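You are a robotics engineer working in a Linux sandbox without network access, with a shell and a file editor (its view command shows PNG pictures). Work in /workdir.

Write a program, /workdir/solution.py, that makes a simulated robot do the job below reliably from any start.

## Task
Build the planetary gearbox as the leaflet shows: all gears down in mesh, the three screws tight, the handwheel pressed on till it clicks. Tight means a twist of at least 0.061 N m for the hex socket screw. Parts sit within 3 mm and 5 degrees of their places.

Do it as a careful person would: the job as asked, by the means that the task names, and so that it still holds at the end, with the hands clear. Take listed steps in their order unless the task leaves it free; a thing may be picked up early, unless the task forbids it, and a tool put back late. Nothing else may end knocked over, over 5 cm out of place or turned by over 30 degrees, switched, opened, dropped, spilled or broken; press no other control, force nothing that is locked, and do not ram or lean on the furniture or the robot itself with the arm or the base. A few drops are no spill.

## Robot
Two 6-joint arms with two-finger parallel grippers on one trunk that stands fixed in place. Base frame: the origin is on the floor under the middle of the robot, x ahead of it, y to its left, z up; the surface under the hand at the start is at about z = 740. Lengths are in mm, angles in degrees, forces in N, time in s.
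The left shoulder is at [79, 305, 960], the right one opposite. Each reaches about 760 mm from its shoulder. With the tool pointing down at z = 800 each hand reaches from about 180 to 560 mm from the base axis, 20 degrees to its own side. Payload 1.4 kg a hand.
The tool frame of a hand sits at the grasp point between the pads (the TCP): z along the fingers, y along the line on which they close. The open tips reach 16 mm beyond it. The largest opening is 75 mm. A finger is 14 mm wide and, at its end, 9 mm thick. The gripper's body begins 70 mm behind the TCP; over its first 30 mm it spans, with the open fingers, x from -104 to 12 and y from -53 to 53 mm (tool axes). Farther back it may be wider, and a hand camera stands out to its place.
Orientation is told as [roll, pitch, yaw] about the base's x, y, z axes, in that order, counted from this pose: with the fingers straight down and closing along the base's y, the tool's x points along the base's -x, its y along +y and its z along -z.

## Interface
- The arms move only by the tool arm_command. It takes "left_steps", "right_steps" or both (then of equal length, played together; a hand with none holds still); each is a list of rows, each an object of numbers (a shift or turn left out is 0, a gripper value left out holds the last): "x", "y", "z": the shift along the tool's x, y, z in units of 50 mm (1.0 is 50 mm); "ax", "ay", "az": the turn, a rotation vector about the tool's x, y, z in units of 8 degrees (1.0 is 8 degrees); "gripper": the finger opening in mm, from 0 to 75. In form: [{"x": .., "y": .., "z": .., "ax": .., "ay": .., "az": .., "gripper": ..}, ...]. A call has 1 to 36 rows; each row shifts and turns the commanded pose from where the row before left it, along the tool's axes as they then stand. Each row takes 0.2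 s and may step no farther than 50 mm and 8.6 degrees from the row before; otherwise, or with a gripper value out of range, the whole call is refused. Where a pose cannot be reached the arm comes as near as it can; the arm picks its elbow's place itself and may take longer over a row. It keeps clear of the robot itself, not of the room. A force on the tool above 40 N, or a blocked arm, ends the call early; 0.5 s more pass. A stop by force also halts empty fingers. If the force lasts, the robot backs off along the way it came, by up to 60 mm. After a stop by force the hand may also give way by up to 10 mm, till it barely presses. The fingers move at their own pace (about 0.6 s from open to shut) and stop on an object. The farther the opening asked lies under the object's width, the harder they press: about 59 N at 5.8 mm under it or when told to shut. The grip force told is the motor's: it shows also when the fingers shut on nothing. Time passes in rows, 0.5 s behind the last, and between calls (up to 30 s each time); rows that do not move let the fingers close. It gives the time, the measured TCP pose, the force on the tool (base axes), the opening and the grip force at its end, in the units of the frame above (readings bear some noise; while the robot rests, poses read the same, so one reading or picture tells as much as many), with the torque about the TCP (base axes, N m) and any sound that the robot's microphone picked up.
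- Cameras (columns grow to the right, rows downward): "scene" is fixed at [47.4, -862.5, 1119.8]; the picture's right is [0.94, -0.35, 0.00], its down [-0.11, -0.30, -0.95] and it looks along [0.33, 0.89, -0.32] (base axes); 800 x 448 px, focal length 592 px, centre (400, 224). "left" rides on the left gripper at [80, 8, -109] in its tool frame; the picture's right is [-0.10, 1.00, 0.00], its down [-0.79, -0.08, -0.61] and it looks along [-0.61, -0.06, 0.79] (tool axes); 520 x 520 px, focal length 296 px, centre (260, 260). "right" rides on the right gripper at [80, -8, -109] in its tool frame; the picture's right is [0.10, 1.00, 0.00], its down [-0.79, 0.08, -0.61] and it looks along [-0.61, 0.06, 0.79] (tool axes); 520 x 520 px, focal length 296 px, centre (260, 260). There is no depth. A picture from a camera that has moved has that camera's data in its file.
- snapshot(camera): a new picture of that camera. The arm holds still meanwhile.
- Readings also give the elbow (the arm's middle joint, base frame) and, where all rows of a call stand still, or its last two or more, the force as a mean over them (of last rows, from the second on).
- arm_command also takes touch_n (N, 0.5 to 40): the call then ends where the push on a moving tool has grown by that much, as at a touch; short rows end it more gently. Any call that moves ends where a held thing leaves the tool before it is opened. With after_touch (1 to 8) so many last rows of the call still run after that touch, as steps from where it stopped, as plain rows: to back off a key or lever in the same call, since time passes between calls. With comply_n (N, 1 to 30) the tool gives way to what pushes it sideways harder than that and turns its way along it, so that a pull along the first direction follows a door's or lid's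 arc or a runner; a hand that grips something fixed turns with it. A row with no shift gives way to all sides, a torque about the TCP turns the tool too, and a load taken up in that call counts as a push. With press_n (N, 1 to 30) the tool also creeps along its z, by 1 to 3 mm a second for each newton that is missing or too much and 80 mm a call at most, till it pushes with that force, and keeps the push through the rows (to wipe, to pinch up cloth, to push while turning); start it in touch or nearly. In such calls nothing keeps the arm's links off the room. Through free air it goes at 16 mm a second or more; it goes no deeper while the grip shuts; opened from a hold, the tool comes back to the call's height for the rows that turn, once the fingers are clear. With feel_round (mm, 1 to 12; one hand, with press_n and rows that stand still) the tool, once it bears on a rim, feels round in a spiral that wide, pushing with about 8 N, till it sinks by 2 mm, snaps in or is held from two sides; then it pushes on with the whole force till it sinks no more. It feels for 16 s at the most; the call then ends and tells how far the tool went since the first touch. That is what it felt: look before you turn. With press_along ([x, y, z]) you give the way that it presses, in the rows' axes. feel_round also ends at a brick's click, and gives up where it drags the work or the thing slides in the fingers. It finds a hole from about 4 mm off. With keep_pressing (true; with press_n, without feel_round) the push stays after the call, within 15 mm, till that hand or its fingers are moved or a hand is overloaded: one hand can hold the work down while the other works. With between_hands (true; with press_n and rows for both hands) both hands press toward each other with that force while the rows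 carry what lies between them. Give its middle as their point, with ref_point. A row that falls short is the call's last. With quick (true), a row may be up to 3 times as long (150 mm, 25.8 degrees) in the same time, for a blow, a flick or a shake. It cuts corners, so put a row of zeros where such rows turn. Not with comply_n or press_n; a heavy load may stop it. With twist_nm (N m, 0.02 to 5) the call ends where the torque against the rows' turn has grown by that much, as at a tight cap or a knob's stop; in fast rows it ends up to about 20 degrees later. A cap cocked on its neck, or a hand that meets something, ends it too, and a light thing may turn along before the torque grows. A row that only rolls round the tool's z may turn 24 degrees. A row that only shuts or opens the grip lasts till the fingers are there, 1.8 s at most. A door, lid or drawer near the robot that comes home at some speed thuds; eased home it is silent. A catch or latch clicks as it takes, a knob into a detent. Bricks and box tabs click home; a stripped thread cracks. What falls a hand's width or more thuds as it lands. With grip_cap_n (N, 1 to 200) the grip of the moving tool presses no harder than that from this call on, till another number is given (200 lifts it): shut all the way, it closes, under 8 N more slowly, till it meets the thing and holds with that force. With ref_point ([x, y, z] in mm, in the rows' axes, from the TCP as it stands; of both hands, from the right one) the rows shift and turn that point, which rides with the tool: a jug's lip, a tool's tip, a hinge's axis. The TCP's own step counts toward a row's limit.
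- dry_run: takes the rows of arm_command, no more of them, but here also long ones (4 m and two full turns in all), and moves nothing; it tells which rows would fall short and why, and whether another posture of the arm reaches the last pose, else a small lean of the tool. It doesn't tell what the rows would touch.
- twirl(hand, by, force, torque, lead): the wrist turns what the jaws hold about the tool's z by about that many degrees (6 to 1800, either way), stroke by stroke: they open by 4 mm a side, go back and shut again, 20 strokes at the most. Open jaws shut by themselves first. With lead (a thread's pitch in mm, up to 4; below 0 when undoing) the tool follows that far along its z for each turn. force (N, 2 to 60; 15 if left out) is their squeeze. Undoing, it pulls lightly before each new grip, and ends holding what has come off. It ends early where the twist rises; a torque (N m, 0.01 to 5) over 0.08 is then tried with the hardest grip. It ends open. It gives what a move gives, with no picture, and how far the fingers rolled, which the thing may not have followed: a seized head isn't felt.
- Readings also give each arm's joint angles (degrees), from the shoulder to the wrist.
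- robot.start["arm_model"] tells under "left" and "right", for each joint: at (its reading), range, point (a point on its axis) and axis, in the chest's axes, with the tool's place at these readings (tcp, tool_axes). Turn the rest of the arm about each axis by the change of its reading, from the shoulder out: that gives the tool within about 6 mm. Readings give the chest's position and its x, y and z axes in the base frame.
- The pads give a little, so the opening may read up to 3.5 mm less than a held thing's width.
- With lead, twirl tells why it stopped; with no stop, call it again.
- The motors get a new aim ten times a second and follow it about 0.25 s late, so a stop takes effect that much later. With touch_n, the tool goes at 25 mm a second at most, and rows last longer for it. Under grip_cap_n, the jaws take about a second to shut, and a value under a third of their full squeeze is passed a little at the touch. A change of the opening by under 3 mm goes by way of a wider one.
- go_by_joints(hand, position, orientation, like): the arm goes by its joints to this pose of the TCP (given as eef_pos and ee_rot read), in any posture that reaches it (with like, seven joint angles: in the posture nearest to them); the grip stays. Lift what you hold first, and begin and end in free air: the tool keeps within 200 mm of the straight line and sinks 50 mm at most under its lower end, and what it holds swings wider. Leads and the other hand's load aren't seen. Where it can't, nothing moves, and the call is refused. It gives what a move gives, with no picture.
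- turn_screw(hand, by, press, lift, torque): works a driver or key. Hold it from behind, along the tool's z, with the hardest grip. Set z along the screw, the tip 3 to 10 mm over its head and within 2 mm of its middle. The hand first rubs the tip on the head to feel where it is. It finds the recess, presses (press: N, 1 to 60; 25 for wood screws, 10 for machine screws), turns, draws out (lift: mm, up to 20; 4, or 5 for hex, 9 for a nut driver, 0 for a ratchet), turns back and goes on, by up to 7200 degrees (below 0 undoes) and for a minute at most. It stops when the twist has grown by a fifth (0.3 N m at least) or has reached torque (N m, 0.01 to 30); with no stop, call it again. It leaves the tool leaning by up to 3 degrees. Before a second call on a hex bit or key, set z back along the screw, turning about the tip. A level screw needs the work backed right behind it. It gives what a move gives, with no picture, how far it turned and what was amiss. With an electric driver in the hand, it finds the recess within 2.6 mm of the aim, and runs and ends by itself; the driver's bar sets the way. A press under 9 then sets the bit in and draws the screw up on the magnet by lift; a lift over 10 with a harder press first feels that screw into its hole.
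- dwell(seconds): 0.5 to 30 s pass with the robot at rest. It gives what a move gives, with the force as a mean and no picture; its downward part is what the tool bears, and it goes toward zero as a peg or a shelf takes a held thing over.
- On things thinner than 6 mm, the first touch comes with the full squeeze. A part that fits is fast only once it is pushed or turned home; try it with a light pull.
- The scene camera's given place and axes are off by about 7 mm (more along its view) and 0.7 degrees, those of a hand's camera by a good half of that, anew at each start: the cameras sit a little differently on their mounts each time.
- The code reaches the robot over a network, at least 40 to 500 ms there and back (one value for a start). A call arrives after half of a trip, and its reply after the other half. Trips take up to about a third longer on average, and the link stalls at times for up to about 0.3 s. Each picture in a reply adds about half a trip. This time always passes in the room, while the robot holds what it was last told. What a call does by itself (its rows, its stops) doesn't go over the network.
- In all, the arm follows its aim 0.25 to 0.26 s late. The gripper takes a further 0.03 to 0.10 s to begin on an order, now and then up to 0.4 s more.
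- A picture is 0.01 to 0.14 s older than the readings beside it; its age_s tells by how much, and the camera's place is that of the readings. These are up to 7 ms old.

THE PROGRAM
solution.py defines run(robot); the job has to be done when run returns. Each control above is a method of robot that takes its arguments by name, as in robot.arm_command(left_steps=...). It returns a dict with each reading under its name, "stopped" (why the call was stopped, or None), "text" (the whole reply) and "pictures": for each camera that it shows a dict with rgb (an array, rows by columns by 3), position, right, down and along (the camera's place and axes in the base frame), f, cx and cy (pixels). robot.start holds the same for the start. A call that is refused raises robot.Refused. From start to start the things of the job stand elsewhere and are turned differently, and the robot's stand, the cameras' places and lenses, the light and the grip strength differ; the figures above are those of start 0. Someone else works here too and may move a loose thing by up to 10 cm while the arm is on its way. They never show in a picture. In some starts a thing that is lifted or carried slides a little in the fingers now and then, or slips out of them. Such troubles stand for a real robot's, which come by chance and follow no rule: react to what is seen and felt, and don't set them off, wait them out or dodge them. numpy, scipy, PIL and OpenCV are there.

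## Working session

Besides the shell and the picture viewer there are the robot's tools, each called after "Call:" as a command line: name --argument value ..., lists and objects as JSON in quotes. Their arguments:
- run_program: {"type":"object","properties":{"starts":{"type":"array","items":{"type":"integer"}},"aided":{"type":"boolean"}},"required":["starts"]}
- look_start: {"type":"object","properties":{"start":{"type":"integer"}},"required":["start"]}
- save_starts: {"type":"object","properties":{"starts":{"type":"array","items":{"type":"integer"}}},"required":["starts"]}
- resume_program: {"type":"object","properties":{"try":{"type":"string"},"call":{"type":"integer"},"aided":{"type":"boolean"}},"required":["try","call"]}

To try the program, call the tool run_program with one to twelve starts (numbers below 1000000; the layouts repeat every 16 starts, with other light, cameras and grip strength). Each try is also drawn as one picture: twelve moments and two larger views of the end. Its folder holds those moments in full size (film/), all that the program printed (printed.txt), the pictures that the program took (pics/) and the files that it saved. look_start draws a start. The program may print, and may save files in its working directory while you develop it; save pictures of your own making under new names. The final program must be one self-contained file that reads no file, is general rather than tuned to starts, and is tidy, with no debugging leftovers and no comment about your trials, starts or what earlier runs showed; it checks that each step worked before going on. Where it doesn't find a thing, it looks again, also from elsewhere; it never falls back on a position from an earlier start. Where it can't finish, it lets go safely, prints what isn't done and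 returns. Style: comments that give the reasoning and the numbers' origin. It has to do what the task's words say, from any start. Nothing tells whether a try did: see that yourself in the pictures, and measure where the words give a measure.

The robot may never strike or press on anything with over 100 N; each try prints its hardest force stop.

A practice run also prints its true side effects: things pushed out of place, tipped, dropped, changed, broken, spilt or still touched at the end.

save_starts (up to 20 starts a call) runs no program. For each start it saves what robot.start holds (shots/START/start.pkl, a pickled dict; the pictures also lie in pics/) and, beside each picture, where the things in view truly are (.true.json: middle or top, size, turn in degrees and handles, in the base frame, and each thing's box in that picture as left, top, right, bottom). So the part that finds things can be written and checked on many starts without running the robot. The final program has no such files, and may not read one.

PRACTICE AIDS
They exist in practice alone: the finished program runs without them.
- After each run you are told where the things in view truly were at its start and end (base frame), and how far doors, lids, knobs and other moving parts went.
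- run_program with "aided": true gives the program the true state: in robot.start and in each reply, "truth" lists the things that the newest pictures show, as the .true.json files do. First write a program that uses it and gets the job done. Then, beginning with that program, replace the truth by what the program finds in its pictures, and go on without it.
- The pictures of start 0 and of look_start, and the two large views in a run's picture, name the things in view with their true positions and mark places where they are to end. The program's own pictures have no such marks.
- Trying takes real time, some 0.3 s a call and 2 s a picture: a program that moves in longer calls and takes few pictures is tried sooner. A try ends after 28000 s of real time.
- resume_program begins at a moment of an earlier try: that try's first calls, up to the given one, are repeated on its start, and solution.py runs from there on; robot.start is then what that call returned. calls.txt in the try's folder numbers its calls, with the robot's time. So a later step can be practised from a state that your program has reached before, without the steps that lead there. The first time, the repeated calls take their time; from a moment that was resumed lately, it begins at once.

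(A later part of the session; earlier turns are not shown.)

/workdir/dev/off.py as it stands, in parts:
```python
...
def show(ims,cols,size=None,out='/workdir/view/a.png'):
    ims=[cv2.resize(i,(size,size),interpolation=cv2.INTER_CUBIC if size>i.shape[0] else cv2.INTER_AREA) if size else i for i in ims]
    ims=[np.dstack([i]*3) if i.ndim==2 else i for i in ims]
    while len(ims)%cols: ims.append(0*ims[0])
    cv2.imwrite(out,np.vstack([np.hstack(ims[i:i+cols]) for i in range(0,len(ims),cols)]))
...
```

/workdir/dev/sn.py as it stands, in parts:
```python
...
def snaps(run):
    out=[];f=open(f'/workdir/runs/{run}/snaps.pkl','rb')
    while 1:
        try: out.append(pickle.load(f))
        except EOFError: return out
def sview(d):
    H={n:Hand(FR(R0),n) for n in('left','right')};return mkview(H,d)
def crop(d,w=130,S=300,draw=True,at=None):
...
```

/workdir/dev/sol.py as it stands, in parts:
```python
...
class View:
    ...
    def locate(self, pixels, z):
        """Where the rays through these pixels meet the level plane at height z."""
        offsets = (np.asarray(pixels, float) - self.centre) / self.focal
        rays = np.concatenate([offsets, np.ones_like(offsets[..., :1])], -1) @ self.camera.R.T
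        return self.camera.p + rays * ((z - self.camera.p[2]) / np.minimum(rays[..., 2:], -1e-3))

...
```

```bash
cd /workdir; grep -n -B3 -A2 'refind bearing \[1.1 -12.8' runs/023_start81/log.txt | head -12; grep -v '#' runs/023_start87/log.txt | cut -c1-200 | grep -n -A75 '== bearing' | sed -n '42,150p'
```

```text
94-   # 15 find
95- pegs 19.97 False 0.71
96- touch [0.7 -0.4 0.8] [0.1 -0.1 -0.1] [-2.0 0.2 4.3]
97: refind bearing [1.1 -12.8 0.0] 0.00 0.00 0.00
98-   # 16 find
99-!! trouble the bearing is not where it was
--
116-   # 17 find
117- pegs 20.40 False 0.77
118- touch [0.7 -0.9 0.9] [0.3 -0.1 -0.6] [0.2 -0.7 4.0]
119: refind bearing [1.1 -12.8 0.0] 0.00 0.00 0.00
120-   # 18 find
70- held [-0.6 -0.3 17.3] [-0.6 0.1 0.0] 0.00 0.78 0.78 20.20
71- held [-0.6 -0.3 17.3] [-0.0 0.0 0.0] 0.00 0.74 0.78 20.20
72- base [1.5 -1.1 -0.1] 0.16 [0.3 0.1] 87 2
73- held [-0.6 -0.3 17.3] [-0.0 -0.0 -0.0] 0.00 0.74 0.78 20.20
74- base [-0.9 0.6 -0.9] 0.08 [0.4 0.1] 90 2
75- @ trial [0.4 -1.6 34.2 -0.6 -0.1 -0.2] [0.4 0.7 0.5 -0.5 0.0 0.0]
76- @ in [-0.0 0.0 30.3 -0.3 -0.1 -0.2] [1.1 -0.7 6.1] aside [0.0 0.0 0.0] 0 0
77- @ on [-0.3 0.4 29.5 -0.2 -0.1 -0.2] [-1.8 -2.3 9.6]
78- held [-0.8 -0.3 17.3] [-0.2 -0.0 0.0] 0.00 0.73 0.78 20.20
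79- base [-0.4 0.1 -1.3] 0.02 [0.4 0.2] 85 2
80- @ down [0.2 0.1 30.8 -0.2 -0.2 -0.2] [-1.8 -2.3 9.6]
81- @ in [1.1 0.3 31.7 -0.4 -0.2 -0.2] [1.9 1.2 5.6] aside [-0.2 -0.0 0.0] 0 0
82- @ on [0.6 0.1 30.7 -0.2 -0.2 -0.2] [-1.2 -2.1 8.7]
83- held [-0.8 -0.3 17.3] [0.0 0.0 -0.0] 0.00 0.73 0.78 20.20
84- base [0.1 -0.1 0.0] -0.06 [0.4 0.1] 86 2
85- @ down [0.7 0.2 30.7 -0.2 -0.1 -0.3] [-1.2 -2.1 8.7]
86- @ in [-2.3 -1.0 22.8 -0.4 0.1 -0.5] [0.0 0.5 0.8] aside [-0.6 -0.1 0.0] -0.70 0
87- @ on [-3.1 -0.4 13.7 -0.3 0.1 -0.4] [2.6 0.8 11.2]
88- @ on [-3.4 -0.3 13.5 -0.2 -0.0 -0.3] [-0.6 -1.5 10.6]
89- @ rocked [-3.2 0.9 13.5 -0.5 -0.1 -0.6] [1.2 1.0 10.4]
90- held [-1.0 -0.4 17.3] [-0.2 -0.1 0.0] 0.00 0.57 0.78 20.20
91- base [-1.4 1.2 -0.3] -0.29 [0.4 -0.0] 84 1
92- @ down [-2.3 -0.9 13.9 -0.2 0.0 -0.6] [1.2 1.0 10.4]
93- @ in [1.5 1.2 32.1 0.2 -0.1 -0.2] [1.7 -0.1 6.6] aside [0.2 0.3 0.0] 0.70 0
94- @ on [1.2 1.5 31.3 0.3 -0.1 -0.2] [-0.4 -1.3 10.4]
95- held [-0.7 -0.4 17.3] [0.3 0.0 -0.0] 0.00 0.74 0.78 20.20
96- base [0.9 -1.2 0.3] -0.23 [0.4 -0.0] 87 1
97- @ down [1.0 3.1 31.0 0.5 -0.1 -0.2] [-0.4 -1.3 10.4]
98- @ in [1.0 0.3 31.7 0.1 -0.1 -0.1] [1.4 1.9 6.5] aside [0.1 -0.7 0.0] 0 0.70
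99- @ on [0.5 0.5 31.0 0.1 -0.2 -0.1] [0.1 -0.4 9.5]
100- held [-0.7 -0.4 17.3] [-0.0 0.0 0.0] 0.00 0.75 0.78 20.20
101- base [0.4 0.0 -0.3] 0.07 [0.4 0.0] 89 1
102- @ down [0.1 0.6 31.2 0.1 -0.3 -0.2] [0.1 -0.4 9.5]
103- @ in [0.8 -1.5 32.2 -0.3 -0.3 -0.1] [0.9 -0.8 6.7] aside [-0.0 -0.6 0.0] 0 -0.70
104- @ on [0.1 -1.8 31.0 -0.3 -0.0 -0.2] [-3.6 -2.5 8.7]
105- held [-0.7 -0.4 17.3] [0.0 0.0 0.0] 0.00 0.75 0.78 20.20
106- base [-0.3 0.1 -0.1] 0.17 [0.5 0.1] 87 2
107- @ down [0.2 -2.0 31.1 -0.4 -0.1 -0.1] [-3.6 -2.5 8.7]
108- @ in [-1.0 1.3 32.0 0.1 -0.3 -0.1] [2.6 1.2 6.7] aside [-0.2 0.1 0.0] -1.40 0
109- @ on [-1.3 1.8 31.4 0.1 -0.3 -0.1] [1.5 0.5 10.5]
110- held [-0.7 -0.4 17.3] [-0.0 0.0 0.0] 0.00 0.75 0.78 20.20
111- base [0.1 -0.1 0.2] -0.10 [0.4 0.0] 87 1
112- @ down [-1.3 2.0 31.1 0.2 -0.3 -0.2] [1.5 0.5 10.5]
113- @ in [1.8 -0.4 31.7 -0.1 -0.2 -0.2] [1.8 0.8 7.0] aside [-0.3 -0.8 0.0] 1.40 0
114- @ on [1.5 -0.7 31.2 -0.1 -0.2 -0.1] [0.5 0.2 10.6]
115- held [-0.7 -0.3 17.3] [-0.0 0.0 0.0] 0.00 0.75 0.78 20.20
116- base [0.4 -0.6 -0.3] 0.04 [0.4 0.1] 88 2
117- @ down [1.4 0.0 31.5 -0.2 -0.2 -0.1] [0.5 0.2 10.6]
118-!! trouble the bearing did not go down
119- held [-0.8 -0.3 17.3] [-0.0 0.0 0.0] 0.00 0.77 0.77 20.10
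120- put down [355.0 -150.0 740.0] [-0.9 -0.6 0.3] [-0.6 -0.8 5.5]
121- spot [1.5 -4.5 1.6] 1.00
122- base [0.8 -1.2 1.1] 0.35 [0.2 0.5] 105 3
123-board [461.1 -242.7 740.0] 0.00 [463.7 -243.1 740.0] -0.20 0.77 [462.4 -244.8 740.0] -0.15 0.81 [464.9 -243.2 740.0] -0.25 0.81 [464.6 -240.9 740.0] -0.34 0.82
124-stock ring gear [376.8 196.0 740.0] 4.31 14
125-stock keeper [521.1 132.1 740.0] 0.83 3
126-stock planet [526.3 25.5 740.0] 3.45 12
127-stock planet [358.9 318.0 740.0] 3.28 10
128-stock planet [470.3 332.4 740.0] 3.00 10
129-stock handwheel [380.6 -266.7 740.0] 3.88 12
130-stock sun gear [333.5 -88.5 740.0] 3.73 12
131-stock bearing [356.6 -150.4 740.0] 2.15 8
132-stock bearing [460.4 -197.9 752.0] 1.63 5
133-stock screw [471.2 14.7 740.0] 4.36 13
134-stock screw [479.9 282.2 740.0] 3.95 11
135-stock screw [550.7 -76.2 740.0] 3.27 11
136:== bearing [356.6 -150.4 740.0] direct right 0 0.00 0.01 0.01 3.01 t 331.40
137- refind bearing [-1.1 0.3 0.0] 0.00 0.88 1.00
138- touch [-0.3 -0.2 -2.4] [0.4 0.2 -0.2] [-0.4 -0.6 4.8]
139- refind bearing [-0.2 0.8 0.0] 0.00 0.75 1.00
140- at grasp [0.6 -0.8 0.5]
141- shut 20.20 50.70 [0.5 -1.1 0.0]
142- held [-1.0 -0.2 16.5] [-0.5 -1.2 -0.0] 0.00 0.76 0.78 20.20
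143- held [-1.0 -0.2 16.5] [0.1 -0.0 -0.0] 0.00 0.78 0.78 20.20
144- base [-0.5 0.5 0.7] -0.40 [0.2 0.2] 83 3
145- held [-1.0 -0.1 16.5] [0.0 0.1 0.0] 0.00 0.80 0.78 20.20
146- base [-0.5 1.2 -0.4] 0.26 [0.4 0.1] 86 2
147- @ trial [-1.0 -2.0 33.2 -0.3 -0.1 0.1] [0.4 0.9 0.1 -0.2 0.0 0.0]
148- @ in [0.8 1.0 27.6 -0.0 -0.1 0.2] [0.6 -0.9 3.5] aside [0.0 0.0 0.0] 0 0
149- @ on [0.3 1.3 26.7 0.1 0.0 0.1] [-1.0 -1.6 9.6]
150- held [-1.0 -0.1 16.5] [-0.0 -0.0 -0.0] 0.00 0.79 0.78 20.20
151- base [-0.3 0.0 -1.0] -0.30 [0.4 0.0] 88 1
152- @ down [0.7 1.2 27.7 0.4 0.1 0.1] [-1.0 -1.6 9.6]
153- @ in [-0.5 -0.8 22.0 0.2 0.1 0.4] [1.0 -0.9 1.1] aside [-0.4 -0.6 0.0] 0 0
154- @ on [-1.5 -0.3 10.6 0.3 0.3 0.4] [3.3 1.5 9.6]
155- held [-1.0 -0.3 16.5] [-0.1 -0.1 -0.0] 0.00 0.55 0.78 20.20
156- base [-0.6 -0.2 -0.0] -0.26 [0.4 -0.0] 83 1
157- @ down [-0.7 -0.5 10.7 0.5 0.4 0.5] [3.3 1.5 9.6]
158- base [-0.1 -0.0 2.2] 0.15 [0.4 0.0] 90 3
159- built bearing [-0.4 -0.1 -0.0] -0.00 0.69 1.00
160:== bearing [460.4 -197.9 752.0] direct right 0 7.22 0.08 7.30 10.16 t 426.50
161- refind bearing [10.8 -23.2 0.0] 0.00 0.00 0.00
162-!! trouble the bearing is not where it was
163- spot [1.5 -4.5 -1.0] 1.00
164- base [1.6 -2.0 -1.6] 0.35 [0.3 0.5] 103 3
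165-board [461.5 -242.9 740.0] 0.00 [463.7 -243.6 740.0] -0.24 0.77 [463.8 -244.7 740.0] 0.34 0.82 [464.9 -243.3 740.0] -0.28 0.82 [464.6 -241.3 740.0] -0.32 0.82
166-stock ring gear [376.7 195.8 740.0] 4.52 15
167-stock keeper [521.0 131.8 740.0] 0.82 3
168-stock planet [526.5 25.2 740.0] 3.57 13
169-stock planet [358.8 317.9 740.0] 3.46 11
170-stock planet [470.1 332.2 740.0] 3.03 10
171-stock handwheel [380.6 -266.8 740.0] 3.87 12
172-stock sun gear [333.5 -88.5 740.0] 3.51 11
173-stock bearing [460.5 -198.2 752.0] 1.61 5
174-stock screw [471.2 14.1 740.0] 4.64 14
175-stock screw [479.9 282.1 740.0] 3.94 11
176-stock screw [550.9 -76.6 740.0] 3.25 11
177:== bearing [460.5 -198.2 752.0] direct right 0 7.22 0.08 7.29 10.12 t 467.30
178- refind bearing [10.8 -23.1 0.0] 0.00 0.00 -0.00
```

```bash
cd /workdir/dev; cat > full.py <<'E'
from sn import *
ims=[]
for a in sys.argv[2:]:
    run,idx=a.split(':');D=snaps(run)
    for i in map(int,idx.split(',')):
        im=crop(D[i],520,int(sys.argv[1]),at=sview(D[i]).locate([260,260],740.));cv2.putText(im,f"{run} {i} {D[i]['tag']}",(3,14),0,.5,(0,255,255),1);ims.append(im)
show(ims,min(len(ims),3))
E
grep -n -A1 'refind bearing \[10.8' ../runs/023_start87/log.txt | head -3; python3 full.py 400 023_start81:15,16 023_start87:35
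```

```text
192: refind bearing [10.8 -23.2 0.0] 0.00 0.00 0.00
193-   # 31 find
--
```

View /workdir/view/a.png

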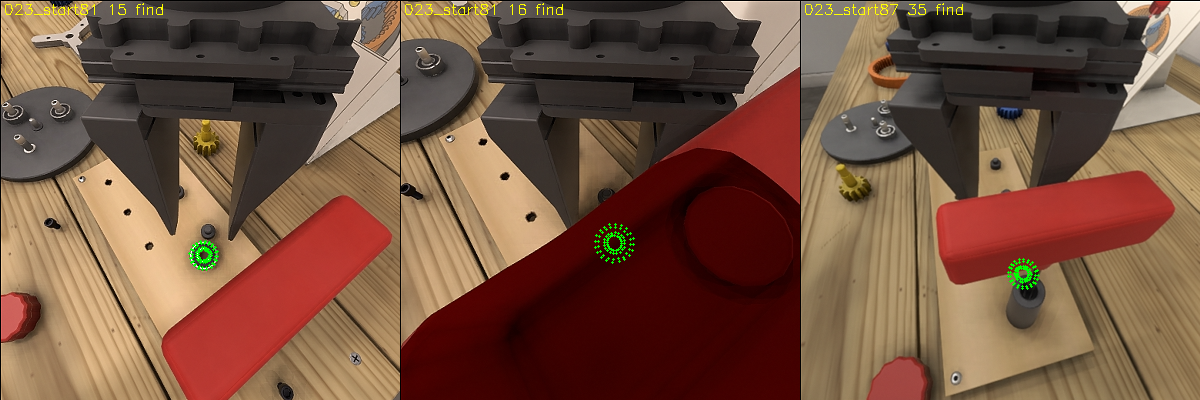

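```bash
cd /workdir; grep -v '#' runs/023_start80/log.txt | grep -v '^stock\|^board\|^base\| held\| refind\| pegs' | cut -c1-170 | sed -n '1,400p' | grep -v '^ base \[[-0-9. ]*\] [-0-9.]* \[' | awk '/== sun/{f=1} f' | head -190
```

```text
== sun gear [487.9 -411.7 740.0] direct right 0 0.00 1.77 1.78 4.77 t 289.20
 touch [1.5 -0.7 -1.3] [0.2 -0.2 0.0] [1.1 -0.1 3.3]
 at grasp [-2.3 -0.6 16.5]
 at grasp [-0.5 -0.8 -2.0]
 shut 8.30 59.80 [-0.3 -0.6 -0.6]
 @ trial [1.0 0.1 26.0 -0.2 0.1 0.2] [0.3 0.6 0.5 -0.5 0.0 0.0]
 @ in [0.1 0.7 16.4 -0.3 -0.4 0.0] [0.9 -0.5 2.5] aside [0.0 0.0 0.0] 0 0
 @ on [-0.1 1.3 10.9 -0.3 -0.5 0.0] [1.4 0.6 11.2]
 @ down [0.7 0.6 11.5 -0.4 -0.7 0.0] [1.4 0.6 11.2]
 built sun gear [-0.9 -0.3 0.0] -0.31 0.89 1.00
== planet [409.9 -86.3 740.0] direct right 0 0.00 0.00 0.01 3.00 t 381.60
 touch [1.0 0.4 -0.6] [0.4 -0.2 -0.2] [-0.9 0.0 3.9]
 at grasp [-1.4 -1.0 1.5]
 shut 37.50 58.70 [-0.6 -1.1 0.7]
 built sun gear [-0.6 -0.4 0.0] -0.44 0.89 1.00
 built sun gear [-0.7 -0.3 -0.0] -0.30 0.88 1.00
 @ trial [1.2 -0.5 32.3 0.2 -0.2 -0.0] [0.4 0.7 0.3 -0.3 0.0 0.0]
 @ in [1.4 -0.1 17.5 0.3 -0.2 -0.0] [1.3 -0.9 6.1] aside [0.0 0.0 0.0] 0 0
 @ on [1.1 0.2 17.2 0.3 -0.1 -0.0] [1.5 0.2 9.9]
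 @ rocked [0.8 0.8 17.1 0.0 0.4 -0.2] [-0.3 -1.9 8.4]
 built sun gear [0.0 -0.2 0.0] 0.13 0.88 0.84
 @ down [1.4 0.1 18.2 0.1 0.3 -0.2] [-0.3 -1.9 8.4]
 @ in [-0.7 0.3 12.5 0.3 0.2 0.0] [0.3 -0.9 0.6] aside [-0.7 -0.0 0.0] 0 0
 @ on [-1.0 0.5 11.3 0.3 0.2 0.0] [0.7 0.4 9.2]
 built sun gear [0.4 0.1 0.0] 0.41 0.90 0.67
 @ down [-0.6 1.1 11.1 0.7 0.1 0.1] [0.7 0.4 9.2]
 built planet [-0.4 0.4 0.0] 0.00 0.97 0.97
== planet [356.6 286.6 740.0] direct left 0 0.00 0.04 0.05 3.04 t 334.30
 touch [0.1 0.6 -1.7] [0.1 0.2 0.0] [-0.8 -0.7 5.5]
 at grasp [-0.1 0.8 1.5]
 shut 37.60 58.80 [-0.2 0.8 1.2]
 base None
 spot [5.8 -1.8 -0.7] 0.71
 base None
 spot [6.4 -1.2 -2.2] 0.71
 base None
 spot [6.5 -4.5 -2.2] 0.61
 base None
!! trouble the base is not where it was
  cut None left hand out of reach, approached as far as the arm can: row 3 (row 3: joint 4 at its end (1 is at the shoulder); short by 5.0 mm and 0.0 degrees)
 put down [325.0 30.0 740.0] [0.5 -1.4 -1.6] [0.0 1.3 4.9]
 spot [6.0 4.0 -2.2] 0.91
== planet [326.7 27.8 740.0] direct left 0 0.00 0.09 0.09 3.09 t 556.80
 touch [0.8 -0.1 -1.3] [-0.2 0.0 -0.1] [-0.4 0.3 3.9]
 at grasp [-0.7 0.6 1.5]
 shut 37.50 59.10 [-0.6 0.6 1.0]
 built sun gear [-0.3 0.1 0.0] 0.11 0.91 0.93
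 built sun gear [-0.4 -0.1 0.0] -0.27 0.87 0.92
 @ trial [0.1 -0.8 33.4 -0.8 -0.0 0.3] [0.3 0.8 0.2 -0.3 0.0 0.0]
 @ in [-1.2 1.2 14.8 0.3 -0.2 0.2] [-0.1 0.4 1.0] aside [0.0 0.0 0.0] 0 0
 @ on [-2.2 0.0 9.8 0.2 -0.2 -0.2] [-0.5 0.6 8.7]
 base None
 built sun gear [-0.6 -0.2 -0.0] 0.19 0.89 0.60
 @ down [-1.4 0.2 9.8 0.8 -0.2 -0.2] [-0.5 0.6 8.7]
 built planet [-0.3 -0.3 0.0] -0.23 0.97 0.97
== planet [553.2 223.6 740.0] direct left 7 0.00 0.59 0.60 3.59 t 630.10
 touch [1.9 0.6 -0.5] [-0.1 -0.3 0.1] [1.5 0.0 4.2]
 at grasp [-2.7 -0.5 1.8]
 at grasp [-1.1 0.8 -1.0]
 shut 37.20 59.10 [-1.0 0.6 -0.8]
 built sun gear [4.8 -11.7 0.0] -7.50 0.00 -0.00
 built sun gear [-2.7 -0.1 -0.0] 1.79 0.86 0.21
 @ trial [-2.4 0.8 34.1 3.6 0.3 0.0] [0.4 0.8 0.3 -0.3 0.0 0.0]
 @ in [0.6 -1.5 24.9 0.2 -0.2 0.3] [-0.1 0.5 8.2] aside [0.0 0.0 0.0] 0 0
  cut None left hand out of reach, approached as far as the arm can: row 4 (row 4: the arm would meet the robot's body; short by 3.0 mm and 1.0 degrees)
 @ on [0.5 -1.1 24.6 0.1 -0.3 0.3] [0.2 -1.2 10.1]
  cut None left hand out of reach, approached as far as the arm can: row 1 (row 1: the arm would meet the robot's body; short by 12.0 mm and 3.0 degrees)
  cut None left hand out of reach, approached as far as the arm can: row 1 (row 1: the arm would meet the robot's body; short by 4.0 mm and 0.0 degrees)
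 @ rocked [0.5 -1.0 24.5 0.2 -0.3 0.3] [-0.3 0.1 10.4]
 built sun gear [-1.9 0.0 0.0] -3.40 0.75 0.32
 @ down [1.0 -1.3 25.2 -1.6 -0.2 0.2] [-0.3 0.1 10.4]
 @ in [0.2 0.5 25.5 0.1 -0.0 0.2] [0.6 1.7 8.3] aside [-0.5 0.7 0.0] 0 0
 @ on [-0.1 0.9 25.2 0.1 -0.1 0.2] [-1.6 3.5 9.0]
 @ rocked [-1.0 1.0 25.0 -0.3 -0.2 0.2] [-0.1 0.5 10.2]
 built sun gear [1.7 -0.8 0.0] 2.78 0.72 0.39
 @ down [-0.1 -0.2 25.1 -3.6 -0.3 0.1] [-0.1 0.5 10.2]
 @ in [-0.2 -0.1 25.8 -1.9 -0.2 -0.0] [-0.2 0.8 8.6] aside [-0.5 0.8 0.0] -0.70 0
 @ on [-1.0 0.1 25.0 -1.9 -0.1 -0.1] [-0.1 0.6 9.6]
 @ rocked [-1.0 0.5 24.8 -2.2 -0.3 -0.3] [-0.3 0.8 9.3]
 built sun gear [1.1 -1.1 -0.0] 3.88 0.74 0.42
 @ down [-1.2 -0.4 24.9 -0.9 -0.4 -0.2] [-0.3 0.8 9.3]
 @ in [1.0 -0.1 25.8 -4.3 0.1 0.2] [0.4 0.8 8.2] aside [-0.3 0.9 0.0] 0.70 0
  cut None left hand out of reach, approached as far as the arm can: row 4 (row 4: the arm would meet the robot's body; short by 4.0 mm and 1.0 degrees)
 @ on [0.8 0.3 25.4 -4.3 0.0 0.2] [-0.4 1.0 9.6]
  cut None left hand out of reach, approached as far as the arm can: row 1 (row 1: the arm would meet the robot's body; short by 12.0 mm and 3.0 degrees)
  cut None left hand out of reach, approached as far as the arm can: row 1 (row 1: the arm would meet the robot's body; short by 4.0 mm and 0.0 degrees)
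 @ rocked [0.7 0.2 25.4 -4.3 0.0 0.2] [0.2 0.6 10.1]
 built sun gear [-1.8 0.0 0.0] -12.66 0.75 0.30
 @ down [1.0 1.8 25.5 -5.2 0.2 0.2] [0.2 0.6 10.1]
 @ in [-0.2 0.3 25.8 -4.3 0.2 -0.1] [-0.1 0.9 8.7] aside [-0.5 0.0 0.0] 0 0.70
 @ on [-0.9 0.6 25.3 -4.4 0.0 -0.2] [-0.7 -0.8 10.7]
 @ rocked [-1.5 0.6 25.1 -4.6 -0.1 -0.2] [0.4 0.0 9.6]
 built sun gear [1.0 -0.8 0.0] -3.10 0.73 0.42
 @ down [-0.9 0.1 25.2 -4.4 -0.1 -0.2] [0.4 0.0 9.6]
 @ in [-0.1 -1.5 25.5 -2.3 0.1 -0.2] [0.1 0.2 8.2] aside [-0.1 0.3 0.0] 0 -0.70
  cut None left hand out of reach, approached as far as the arm can: row 4 (row 4: the arm would meet the robot's body; short by 3.0 mm and 1.0 degrees)
 @ on [-0.5 -1.1 25.2 -2.3 0.0 -0.2] [-1.1 0.1 9.8]
  cut None left hand out of reach, approached as far as the arm can: row 1 (row 1: the arm would meet the robot's body; short by 13.0 mm and 3.0 degrees)
  cut None left hand out of reach, approached as far as the arm can: row 1 (row 1: the arm would meet the robot's body; short by 4.0 mm and 0.0 degrees)
 @ rocked [-0.6 -1.3 25.1 -2.3 -0.0 -0.2] [0.3 1.0 9.2]
 built sun gear [0.0 -0.5 0.0] -2.53 0.73 0.40
 @ down [-0.7 -1.1 25.0 -2.1 -0.1 -0.3] [0.3 1.0 9.2]
 @ in [-0.3 0.1 25.4 -0.7 0.1 -0.1] [1.1 -0.9 8.8] aside [0.3 0.5 0.0] -1.40 0
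  cut None left hand out of reach, approached as far as the arm can: row 4 (row 4: the arm would meet the robot's body; short by 4.0 mm and 1.0 degrees)
 @ on [-0.4 0.6 25.0 -0.7 -0.1 0.0] [-0.4 0.8 10.1]
  cut None left hand out of reach, approached as far as the arm can: row 1 (row 1: the arm would meet the robot's body; short by 12.0 mm and 3.0 degrees)
  cut None left hand out of reach, approached as far as the arm can: row 1 (row 1: the arm would meet the robot's body; short by 4.0 mm and 0.0 degrees)
 @ rocked [-0.4 0.6 25.0 -0.7 -0.1 0.0] [-0.3 2.2 8.6]
 built sun gear [-2.5 0.2 -0.0] -5.66 0.76 0.33
 @ down [-0.5 0.5 25.1 -0.8 0.0 0.1] [-0.3 2.2 8.6]
 @ in [1.4 -0.3 25.4 -0.8 -0.0 -0.0] [0.8 0.9 8.1] aside [-0.2 0.3 0.0] 1.40 0
  cut None left hand out of reach, approached as far as the arm can: row 5 (row 5: the arm would meet the robot's body; short by 3.0 mm and 1.0 degrees)
 @ on [1.2 0.2 25.2 -0.7 -0.1 -0.1] [-1.0 2.1 8.6]
  cut None left hand out of reach, approached as far as the arm can: row 1 (row 1: the arm would meet the robot's body; short by 12.0 mm and 3.0 degrees)
  cut None left hand out of reach, approached as far as the arm can: row 1 (row 1: the arm would meet the robot's body; short by 3.0 mm and 0.0 degrees)
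 @ rocked [1.2 0.2 25.2 -0.7 -0.1 -0.1] [-1.0 1.8 8.9]
 built sun gear [-2.9 0.0 0.0] -8.52 0.79 0.28
 @ down [1.1 0.5 25.1 -0.7 -0.2 -0.2] [-1.0 1.8 8.9]
!! trouble the planet did not go down
 put down [325.0 30.0 740.0] [0.0 0.6 -1.0] [0.1 0.6 5.7]
 spot [5.8 -3.6 2.2] 0.91
== planet [326.1 29.6 740.0] direct left 7 0.00 0.62 0.62 3.62 t 848.20
 touch [-0.1 0.1 -1.5] [-0.3 0.0 -0.0] [0.2 -0.6 5.5]
 at grasp [-0.4 0.4 1.6]
 shut 37.60 59.00 [-0.3 0.5 0.9]
 built sun gear [-3.5 -0.4 0.0] -7.50 0.00 0.04
 built sun gear [-1.4 0.4 0.0] 3.53 0.86 0.20
 @ trial [-0.7 -0.4 32.9 -0.9 0.2 0.0] [0.3 0.7 0.3 -0.3 0.0 0.0]
 @ in [-0.3 -0.4 24.4 0.1 0.2 0.0] [-0.9 1.2 7.2] aside [0.0 0.0 0.0] 0 0
  cut None left hand out of reach, approached as far as the arm can: row 3 (row 3: the arm would meet the robot's body; short by 3.0 mm and 1.0 degrees)
 @ on [-0.4 -0.2 24.2 0.0 0.2 0.0] [-0.5 0.0 10.7]
  cut None left hand out of reach, approached as far as the arm can: row 1 (row 1: the arm would meet the robot's body; short by 12.0 mm and 3.0 degrees)
  cut None left hand out of reach, approached as far as the arm can: row 1 (row 1: the arm would meet the robot's body; short by 3.0 mm and 0.0 degrees)
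 @ rocked [-0.4 -0.2 24.2 0.0 0.2 0.0] [-0.8 0.2 8.9]
 built sun gear [-3.8 0.6 -0.0] 3.27 0.86 0.27
 @ down [1.1 -0.2 25.2 1.2 0.2 -0.0] [-0.8 0.2 8.9]
 @ in [-1.5 -0.2 12.2 0.1 0.4 -0.3] [-0.1 -0.3 1.1] aside [-0.6 0.1 0.0] 0 0
  cut None left hand out of reach, approached as far as the arm can: row 2 (row 2: the arm would meet the robot's body; short by 4.0 mm and 0.0 degrees)
 @ on [-1.4 -0.2 12.0 -0.0 0.4 -0.3] [1.5 -1.8 4.0]
 built sun gear [-1.0 0.1 -0.0] -3.24 0.85 0.79
 @ down [-1.7 0.0 10.9 0.1 0.3 -0.3] [1.5 -1.8 4.0]
  cut None left hand out of reach, approached as far as the arm can: row 1 (row 1: the arm would meet the robot's body; short by 4.0 mm and 0.0 degrees)
 built planet [-0.9 0.3 -0.0] -0.34 0.93 1.00
== ring gear [315.7 167.7 740.0] direct left 0 0.00 0.19 0.24 3.19 t 931.00
 touch [0.2 0.4 -1.7] [0.0 -0.2 -0.1] [0.7 1.7 6.9]
 at grasp [0.6 -0.1 2.0]
 shut 10.50 59.20 [0.4 -0.1 1.7]
 built planet [-0.4 0.7 0.0] 0.98 0.92 0.72
 built planet [-0.8 -0.0 0.0] -0.55 0.94 0.95
 built planet [-2.3 1.8 0.0] -0.37 0.95 0.20
 built planet [-1.3 0.8 -0.0] 1.66 0.91 0.51
 built planet [-1.2 0.7 0.0] -0.77 0.88 0.88
 built planet [-0.4 0.6 0.0] -0.30 0.93 0.54
 @ trial [1.4 1.0 27.2 -0.2 0.1 -0.7] [0.4 0.5 0.5 -0.5 0.0 0.0]
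 @ in [-0.8 -0.5 17.2 0.2 0.2 -0.2] [-0.2 0.0 0.7] aside [0.0 0.0 0.0] 0 0
 @ on [-1.1 1.4 8.0 0.2 -0.1 -0.1] [-1.9 2.5 8.6]
 built planet [-1.3 0.7 0.0] 0.01 0.92 0.28
 built planet [-1.5 1.6 0.0] 0.04 0.95 0.37
 built planet [-0.5 0.2 0.0] 1.33 0.93 0.93
 @ down [-1.5 1.3 9.7 0.5 -0.1 0.0] [-1.9 2.5 8.6]
 built ring gear [-0.0 1.2 0.0] 1.20 0.93 0.86
== keeper [466.2 36.5 740.0] direct left 0 0.22 0.46 0.94 3.46 t 977.40
 touch [1.6 -0.7 -1.0] [0.0 -0.5 -0.3] [2.7 -0.1 3.5]
 at grasp [-0.3 -1.3 0.7]
 shut 15.00 58.50 [-0.3 -1.0 0.2]
 base None
 spot [6.7 3.4 1.2] 0.69
 base None
 spot [5.8 0.4 1.2] 0.68
 base None
!! trouble the base is not where it was
  cut None left hand out of reach, approached as far as the arm can: row 3 (row 3: joint 4 at its end (1 is at the shoulder); short by 5.0 mm and 0.0 degrees)
 put down [355.0 105.0 740.0] [0.5 0.4 -1.7] [-0.8 1.0 5.0]
 spot [5.7 1.0 1.2] 0.89
== keeper [355.0 106.6 740.0] direct right 0 0.33 0.47 0.79 3.47 t 1058.90
!! trouble the keeper is not where it was
 spot [4.1 1.7 4.0] 0.88
== keeper [258.5 114.5 740.0] direct left 0 0.01 0.47 0.87 3.47 t 1198.60
 touch [1.2 0.8 -1.6] [-0.5 0.2 0.1] [-0.1 1.2 5.2]
 at grasp [-0.2 1.7 0.7]
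 shut 15.20 58.90 [-0.1 2.0 0.3]
 base None
 @ trial [-1.9 0.5 49.2 0.1 -0.2 -0.6] [0.4 0.3 0.5 -0.5 0.0 0.0]
 @ in [3.0 1.5 31.0 -0.1 -0.0 0.9] [0.3 -0.8 1.4] aside [0.0 0.0 0.0] 0 0
 @ on [1.3 0.5 24.6 -0.1 -0.1 0.6] [0.7 -1.0 7.4]
 base None
 @ down [1.5 0.5 24.6 -0.3 -0.1 0.6] [0.7 -1.0 7.4]
 keeper [0.3 0.2 26.5] -0.48 0.84 1.00
 built keeper [-0.3 0.2 -0.0] -0.03 0.84 1.00
== screw [440.6 -145.4 740.0] direct right 0 0.00 0.36 0.36 3.36 t 1168.00
```

```bash
cd /workdir; grep -v '#' runs/023_start80/log.txt | grep -v '^stock\|^board\|^base\| held\| refind\| pegs' | cut -c1-150 | awk '/== screw/{f=1} f' | head -150
```

```text
== screw [440.6 -145.4 740.0] direct right 0 0.00 0.36 0.36 3.36 t 1168.00
 touch [1.1 0.0 -1.4] [0.4 -0.1 0.1] [-0.6 -1.3 3.9]
 at grasp [-1.4 -1.3 10.3]
 at grasp [-0.7 0.1 -2.0]
 shut 6.80 59.00 [-1.1 0.1 -1.7]
 base None
 spot [5.9 1.9 -0.2] 0.84
 base None
 spot [6.8 2.7 -0.2] 0.78
 base None
!! trouble the base is not where it was
 put down [385.0 -120.0 740.0] [0.7 1.1 -1.5] [1.1 -0.5 6.1]
 spot [7.7 -2.8 -0.2] 0.88
 base [2.4 -1.5 -1.7] -0.00 [-0.0 0.3] 68 0
 keeper [-0.4 -0.0 26.5] -0.12 0.86 1.00
== screw [387.4 -121.1 740.0] direct right 0 0.00 0.37 0.37 3.37 t 1354.80
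 touch [0.4 1.2 -0.7] [0.4 0.0 0.2] [0.2 -0.5 5.8]
 at grasp [-1.5 -0.1 10.3]
 at grasp [-1.0 0.4 -0.6]
 shut 6.60 58.50 [-0.6 0.3 -0.1]
 base [-1.8 1.8 2.0] 0.00 [0.2 0.3] 62 0
 keeper [-0.2 0.3 26.5] 0.24 0.83 0.84
 base [-0.7 0.0 -0.7] -0.00 [0.2 0.5] 61 0
 keeper [-0.3 0.3 26.5] -0.27 0.79 0.67
 @ trial [0.5 -0.2 44.0 -0.1 -0.1 -0.3] [0.4 0.6 0.3 -0.4 0.0 0.0]
 @ in [0.7 -0.1 29.5 -0.1 0.0 -0.2] [0.7 -1.3 1.3] aside [0.0 0.0 0.0] 0 0
 @ on [0.4 -0.0 28.0 -0.1 0.0 -0.2] [-2.0 -1.6 7.4]
 base [0.1 0.6 -0.4] 0.00 [0.1 0.0] 61 0
 keeper [-0.7 -0.2 26.5] -0.00 0.80 0.56
 @ down [0.1 -0.3 28.6 -0.1 0.4 0.1] [-2.0 -1.6 7.4]
 base [1.0 0.2 1.2] 0.00 [0.1 0.1] 60 0
 keeper [-0.6 -0.2 26.5] 0.40 0.80 0.77
 built screw [-0.8 -0.4 -0.0] 0.00 0.89 1.00
== screw [462.2 120.1 740.0] direct left 0 0.00 0.37 0.38 3.37 t 1385.90
 touch [0.9 -0.4 -1.5] [-0.4 -0.3 -0.4] [1.8 -1.2 4.4]
 at grasp [-0.5 0.3 10.3]
 at grasp [-1.0 1.4 -1.2]
 shut 6.90 59.30 [0.0 0.9 -0.5]
 base [0.4 0.1 -0.5] 0.00 [-0.0 -0.1] 58 0
 keeper [-0.1 0.1 26.5] 0.13 0.76 0.99
 base [-0.4 -0.6 -1.1] -0.00 [0.1 -0.2] 52 0
 keeper [-0.1 0.3 26.5] 0.02 0.74 0.95
 @ trial [0.5 1.2 46.3 0.3 0.5 0.2] [0.4 0.7 0.5 -0.5 0.0 0.0]
 @ in [0.9 -0.4 34.3 -0.1 0.1 0.1] [0.7 -0.4 4.1] aside [0.0 0.0 0.0] 0 0
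 @ on [0.9 -0.7 33.3 -0.1 0.2 0.2] [2.2 -2.6 10.7]
 base [0.3 0.3 -1.7] -0.00 [0.2 -0.5] 54 0
 keeper [-0.3 0.4 26.5] -0.02 0.69 0.84
 @ down [0.8 -1.0 34.9 -0.1 0.3 0.5] [2.2 -2.6 10.7]
 @ in [0.3 1.1 30.2 0.0 0.0 0.0] [-0.9 1.5 1.9] aside [-0.4 0.5 0.0] 0 0
 @ on [0.5 1.2 28.6 -0.1 0.0 0.0] [0.8 -0.4 9.9]
 base [-0.7 -0.2 0.9] 0.00 [0.1 -0.5] 54 0
 keeper [0.0 0.5 26.5] 0.28 0.69 0.81
 @ down [0.9 1.9 27.7 -0.3 0.1 -0.0] [0.8 -0.4 9.9]
 base [-0.3 -0.0 2.3] 0.00 [0.0 0.0] 55 0
 keeper [-0.0 -0.0 26.5] -0.22 0.74 0.99
 built screw [-1.6 0.4 0.0] 0.00 0.93 1.00
== screw [304.0 -413.0 740.0] direct right 0 0.00 0.37 0.42 3.37 t 1460.00
 touch [0.1 -0.4 -0.6] [-0.2 0.1 0.1] [-0.4 0.4 8.3]
 at grasp [-0.9 -0.5 10.3]
 at grasp [0.5 -0.5 0.9]
 shut 6.80 59.10 [1.1 -0.5 1.3]
 base [0.6 -0.1 -0.6] 0.00 [0.3 -0.0] 63 0
 keeper [-0.5 -0.0 26.5] -0.44 0.77 0.83
 base [-0.3 -0.1 0.1] 0.00 [0.4 -0.1] 66 0
 keeper [-0.8 -0.2 26.5] 0.08 0.74 0.63
 @ trial [-0.0 0.6 43.3 0.1 0.1 -0.1] [0.3 0.6 0.3 -0.4 0.0 0.0]
 @ in [1.0 0.3 34.2 -0.1 -0.1 -0.1] [0.5 -0.3 5.7] aside [0.0 0.0 0.0] 0 0
 @ on [0.4 -0.2 33.5 -0.2 0.1 -0.1] [-0.2 -1.6 9.6]
 base [-0.7 0.4 -0.9] 0.00 [0.5 -0.1] 67 0
 keeper [-0.8 -0.2 26.5] -0.14 0.79 0.57
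 @ down [0.8 -0.9 34.4 -0.1 0.0 -0.0] [-0.2 -1.6 9.6]
 @ in [-0.5 0.2 29.6 -0.3 0.2 -0.1] [1.2 -1.9 2.4] aside [-0.4 0.4 0.0] 0 0
 @ on [-0.9 -0.1 28.6 -0.3 0.2 0.0] [0.2 -0.2 10.1]
 base [-0.2 0.2 0.0] -0.00 [0.3 -0.1] 61 0
 keeper [-0.6 -0.5 26.5] -0.14 0.82 0.51
 @ down [-0.8 -0.4 28.6 -0.2 0.4 -0.1] [0.2 -0.2 10.1]
 base [1.3 -0.1 1.1] -0.00 [0.3 -0.0] 61 0
 keeper [-0.3 -0.6 26.5] 0.81 0.73 0.77
 built screw [-0.8 -0.5 0.0] -0.00 0.92 1.00
== tighten left 0 168 168
 base [-0.2 -0.4 -1.0] -0.00 [0.3 0.1] 57 0
 keeper [-0.6 -0.0 26.5] 0.20 0.66 0.63
  regrip [-0.3 -0.7 2.7] 5.30 44.48 2.20 0.91 t 1587.00
 base [0.1 0.2 -0.1] 0.00 [0.2 -0.1] 60 0
 keeper [-0.6 -0.0 26.5] 0.02 0.66 0.61
  regrip [-0.2 -0.4 0.8] 5.30 44.50 2.32 0.90 t 1593.10
   pushed 0.01 6.70 49.60 [-1.1 1.7 7.6]
   stroke 0.00 160.81 -161.00 0.05 [0.4 1.7 1.9 -1.0 -0.8 -0.6] [2.3 -4.8 7.6] 6.70
 base [0.0 0.0 -0.1] 0.00 [0.4 0.1] 59 0
 keeper [-0.6 0.1 26.5] 0.07 0.65 0.61
  regrip [-0.7 -0.2 0.7] 4.94 44.58 1.63 0.93 t 1610.60
   pushed 0.00 7.00 44.70 [-2.6 3.1 5.1]
   stroke 160.81 160.77 -161.00 0.05 [0.4 1.4 2.5 -1.7 -0.5 -0.5] [2.6 -6.1 7.6] 6.90
 base [-0.2 0.1 0.3] -0.00 [0.2 0.1] 55 0
 keeper [-0.7 0.0 26.5] -0.24 0.66 0.62
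  regrip [1.1 -0.6 0.6] 4.59 44.34 1.87 0.91 t 1627.90
   pushed -0.04 6.30 46.60 [-1.9 3.7 5.6]
   stroke 321.58 160.97 -161.00 0.07 [0.4 1.9 1.4 -0.8 -0.8 -0.3] [1.5 -2.5 6.0] 6.30
 base [-0.2 -0.2 -0.0] 0.00 [0.3 0.0] 57 0
 keeper [-0.6 0.2 26.5] 0.03 0.66 0.61
  regrip [0.6 0.5 -1.2] 4.23 44.37 1.83 0.91 t 1644.90
   pushed 0.01 6.90 50.00 [-0.1 -0.3 6.8]
   stroke 482.55 160.54 -161.00 0.03 [0.4 1.5 2.1 -1.3 -0.9 -0.8] [0.1 -2.2 7.0] 6.90
 base None
 spot [5.6 1.1 0.6] 0.67
 base None
!! trouble the base is not where it was
 spot [6.5 -2.3 0.6] 0.88
 base [1.2 -1.0 -1.0] -0.00 [0.1 0.3] 64 0
 keeper [-0.4 -0.3 26.5] -0.21 0.77 1.00
== tighten left 0 168 168
 base None
 spot [4.2 2.9 1.6] 0.66
 base None
!! trouble the base is not where it was
 spot [5.4 -1.7 1.6] 0.87
 base [-0.3 0.3 -0.9] -0.00 [0.3 0.5] 62 0
 keeper [-0.4 -0.2 26.5] 0.06 0.75 1.00
== tighten left 0 168 168
 base [-1.0 1.1 1.6] 0.00 [0.2 -0.0] 56 0
 keeper [-0.5 0.4 26.5] -0.27 0.64 0.62
  regrip [0.5 -2.2 -0.3] 3.87 43.95 1.76 0.91 t 1872.50
 base [-0.1 -0.2 0.2] 0.00 [0.2 0.1] 56 0
 keeper [-0.6 0.3 26.5] 0.13 0.67 0.61
  regrip [-0.1 0.5 0.8] 3.87 44.09 1.49 0.92 t 1879.00
   pushed 0.00 6.70 51.10 [1.9 -2.6 8.2]
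   stroke 643.09 161.02 -161.00 0.01 [0.4 1.9 1.5 -0.7 -0.8 -0.4] [2.2 -5.5 7.3] 6.80
 base [-0.4 -0.1 -0.1] 0.00 [0.3 0.1] 58 0
 keeper [-0.4 0.6 26.5] 0.02 0.65 0.61
  regrip [0.6 -0.0 1.1] 3.51 44.11 1.55 0.91 t 1896.60
   pushed -0.02 6.70 50.30 [-0.2 1.4 6.6]
   stroke 804.11 160.60 -161.00 0.03 [0.5 1.4 2.3 -1.4 -0.7 -0.6] [1.2 -4.1 7.8] 6.70
 base [0.2 0.2 -0.1] 0.00 [0.4 0.2] 57 0
 keeper [-0.5 0.7 26.5] -0.37 0.65 0.61
  regrip [0.2 -1.1 -0.4] 3.16 43.73 1.39 0.90 t 1914.40
   pushed 0.00 7.00 34.20 [3.0 -3.2 7.8]
  cut stopped in row 9 (left hand): the torque grew by the amount asked; the commanded pose is now the measured one 
   stroke 964.72 47.85 -161.00 -0.03 [0.0 0.0 0.0 0.0 0.0 0.0] [2.7 -3.6 1.4] 7.00
 base [-1.0 -0.1 -0.1] 0.00 [0.5 0.1] 66 0
 keeper [-0.3 0.2 26.5] -0.01 0.66 0.91
  regrip [1.9 0.4 1.0] 3.05 43.73 1.48 0.86 t 1928.80
 base [-0.0 0.3 -0.0] -0.00 [0.3 0.0] 66 0
 keeper [-0.2 0.3 26.5] -0.01 0.64 0.89
  regrip [-0.0 0.1 0.3] 3.05 43.72 1.58 0.88 t 1935.10
   pushed 0.06 6.80 51.50 [2.2 -3.1 7.4]
   stroke 1012.57 68.72 -69.00 0.02 [0.5 2.2 0.7 -0.9 -0.0 -0.5] [3.2 -3.9 8.3] 6.70
 base [0.3 0.1 0.3] -0.00 [0.4 0.3] 55 0
 keeper [-1.3 0.3 26.5] 0.25 0.66 0.59
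  regrip [-0.8 -0.4 -1.6] 2.90 43.98 0.41 0.90 t 1954.20
 base None
```

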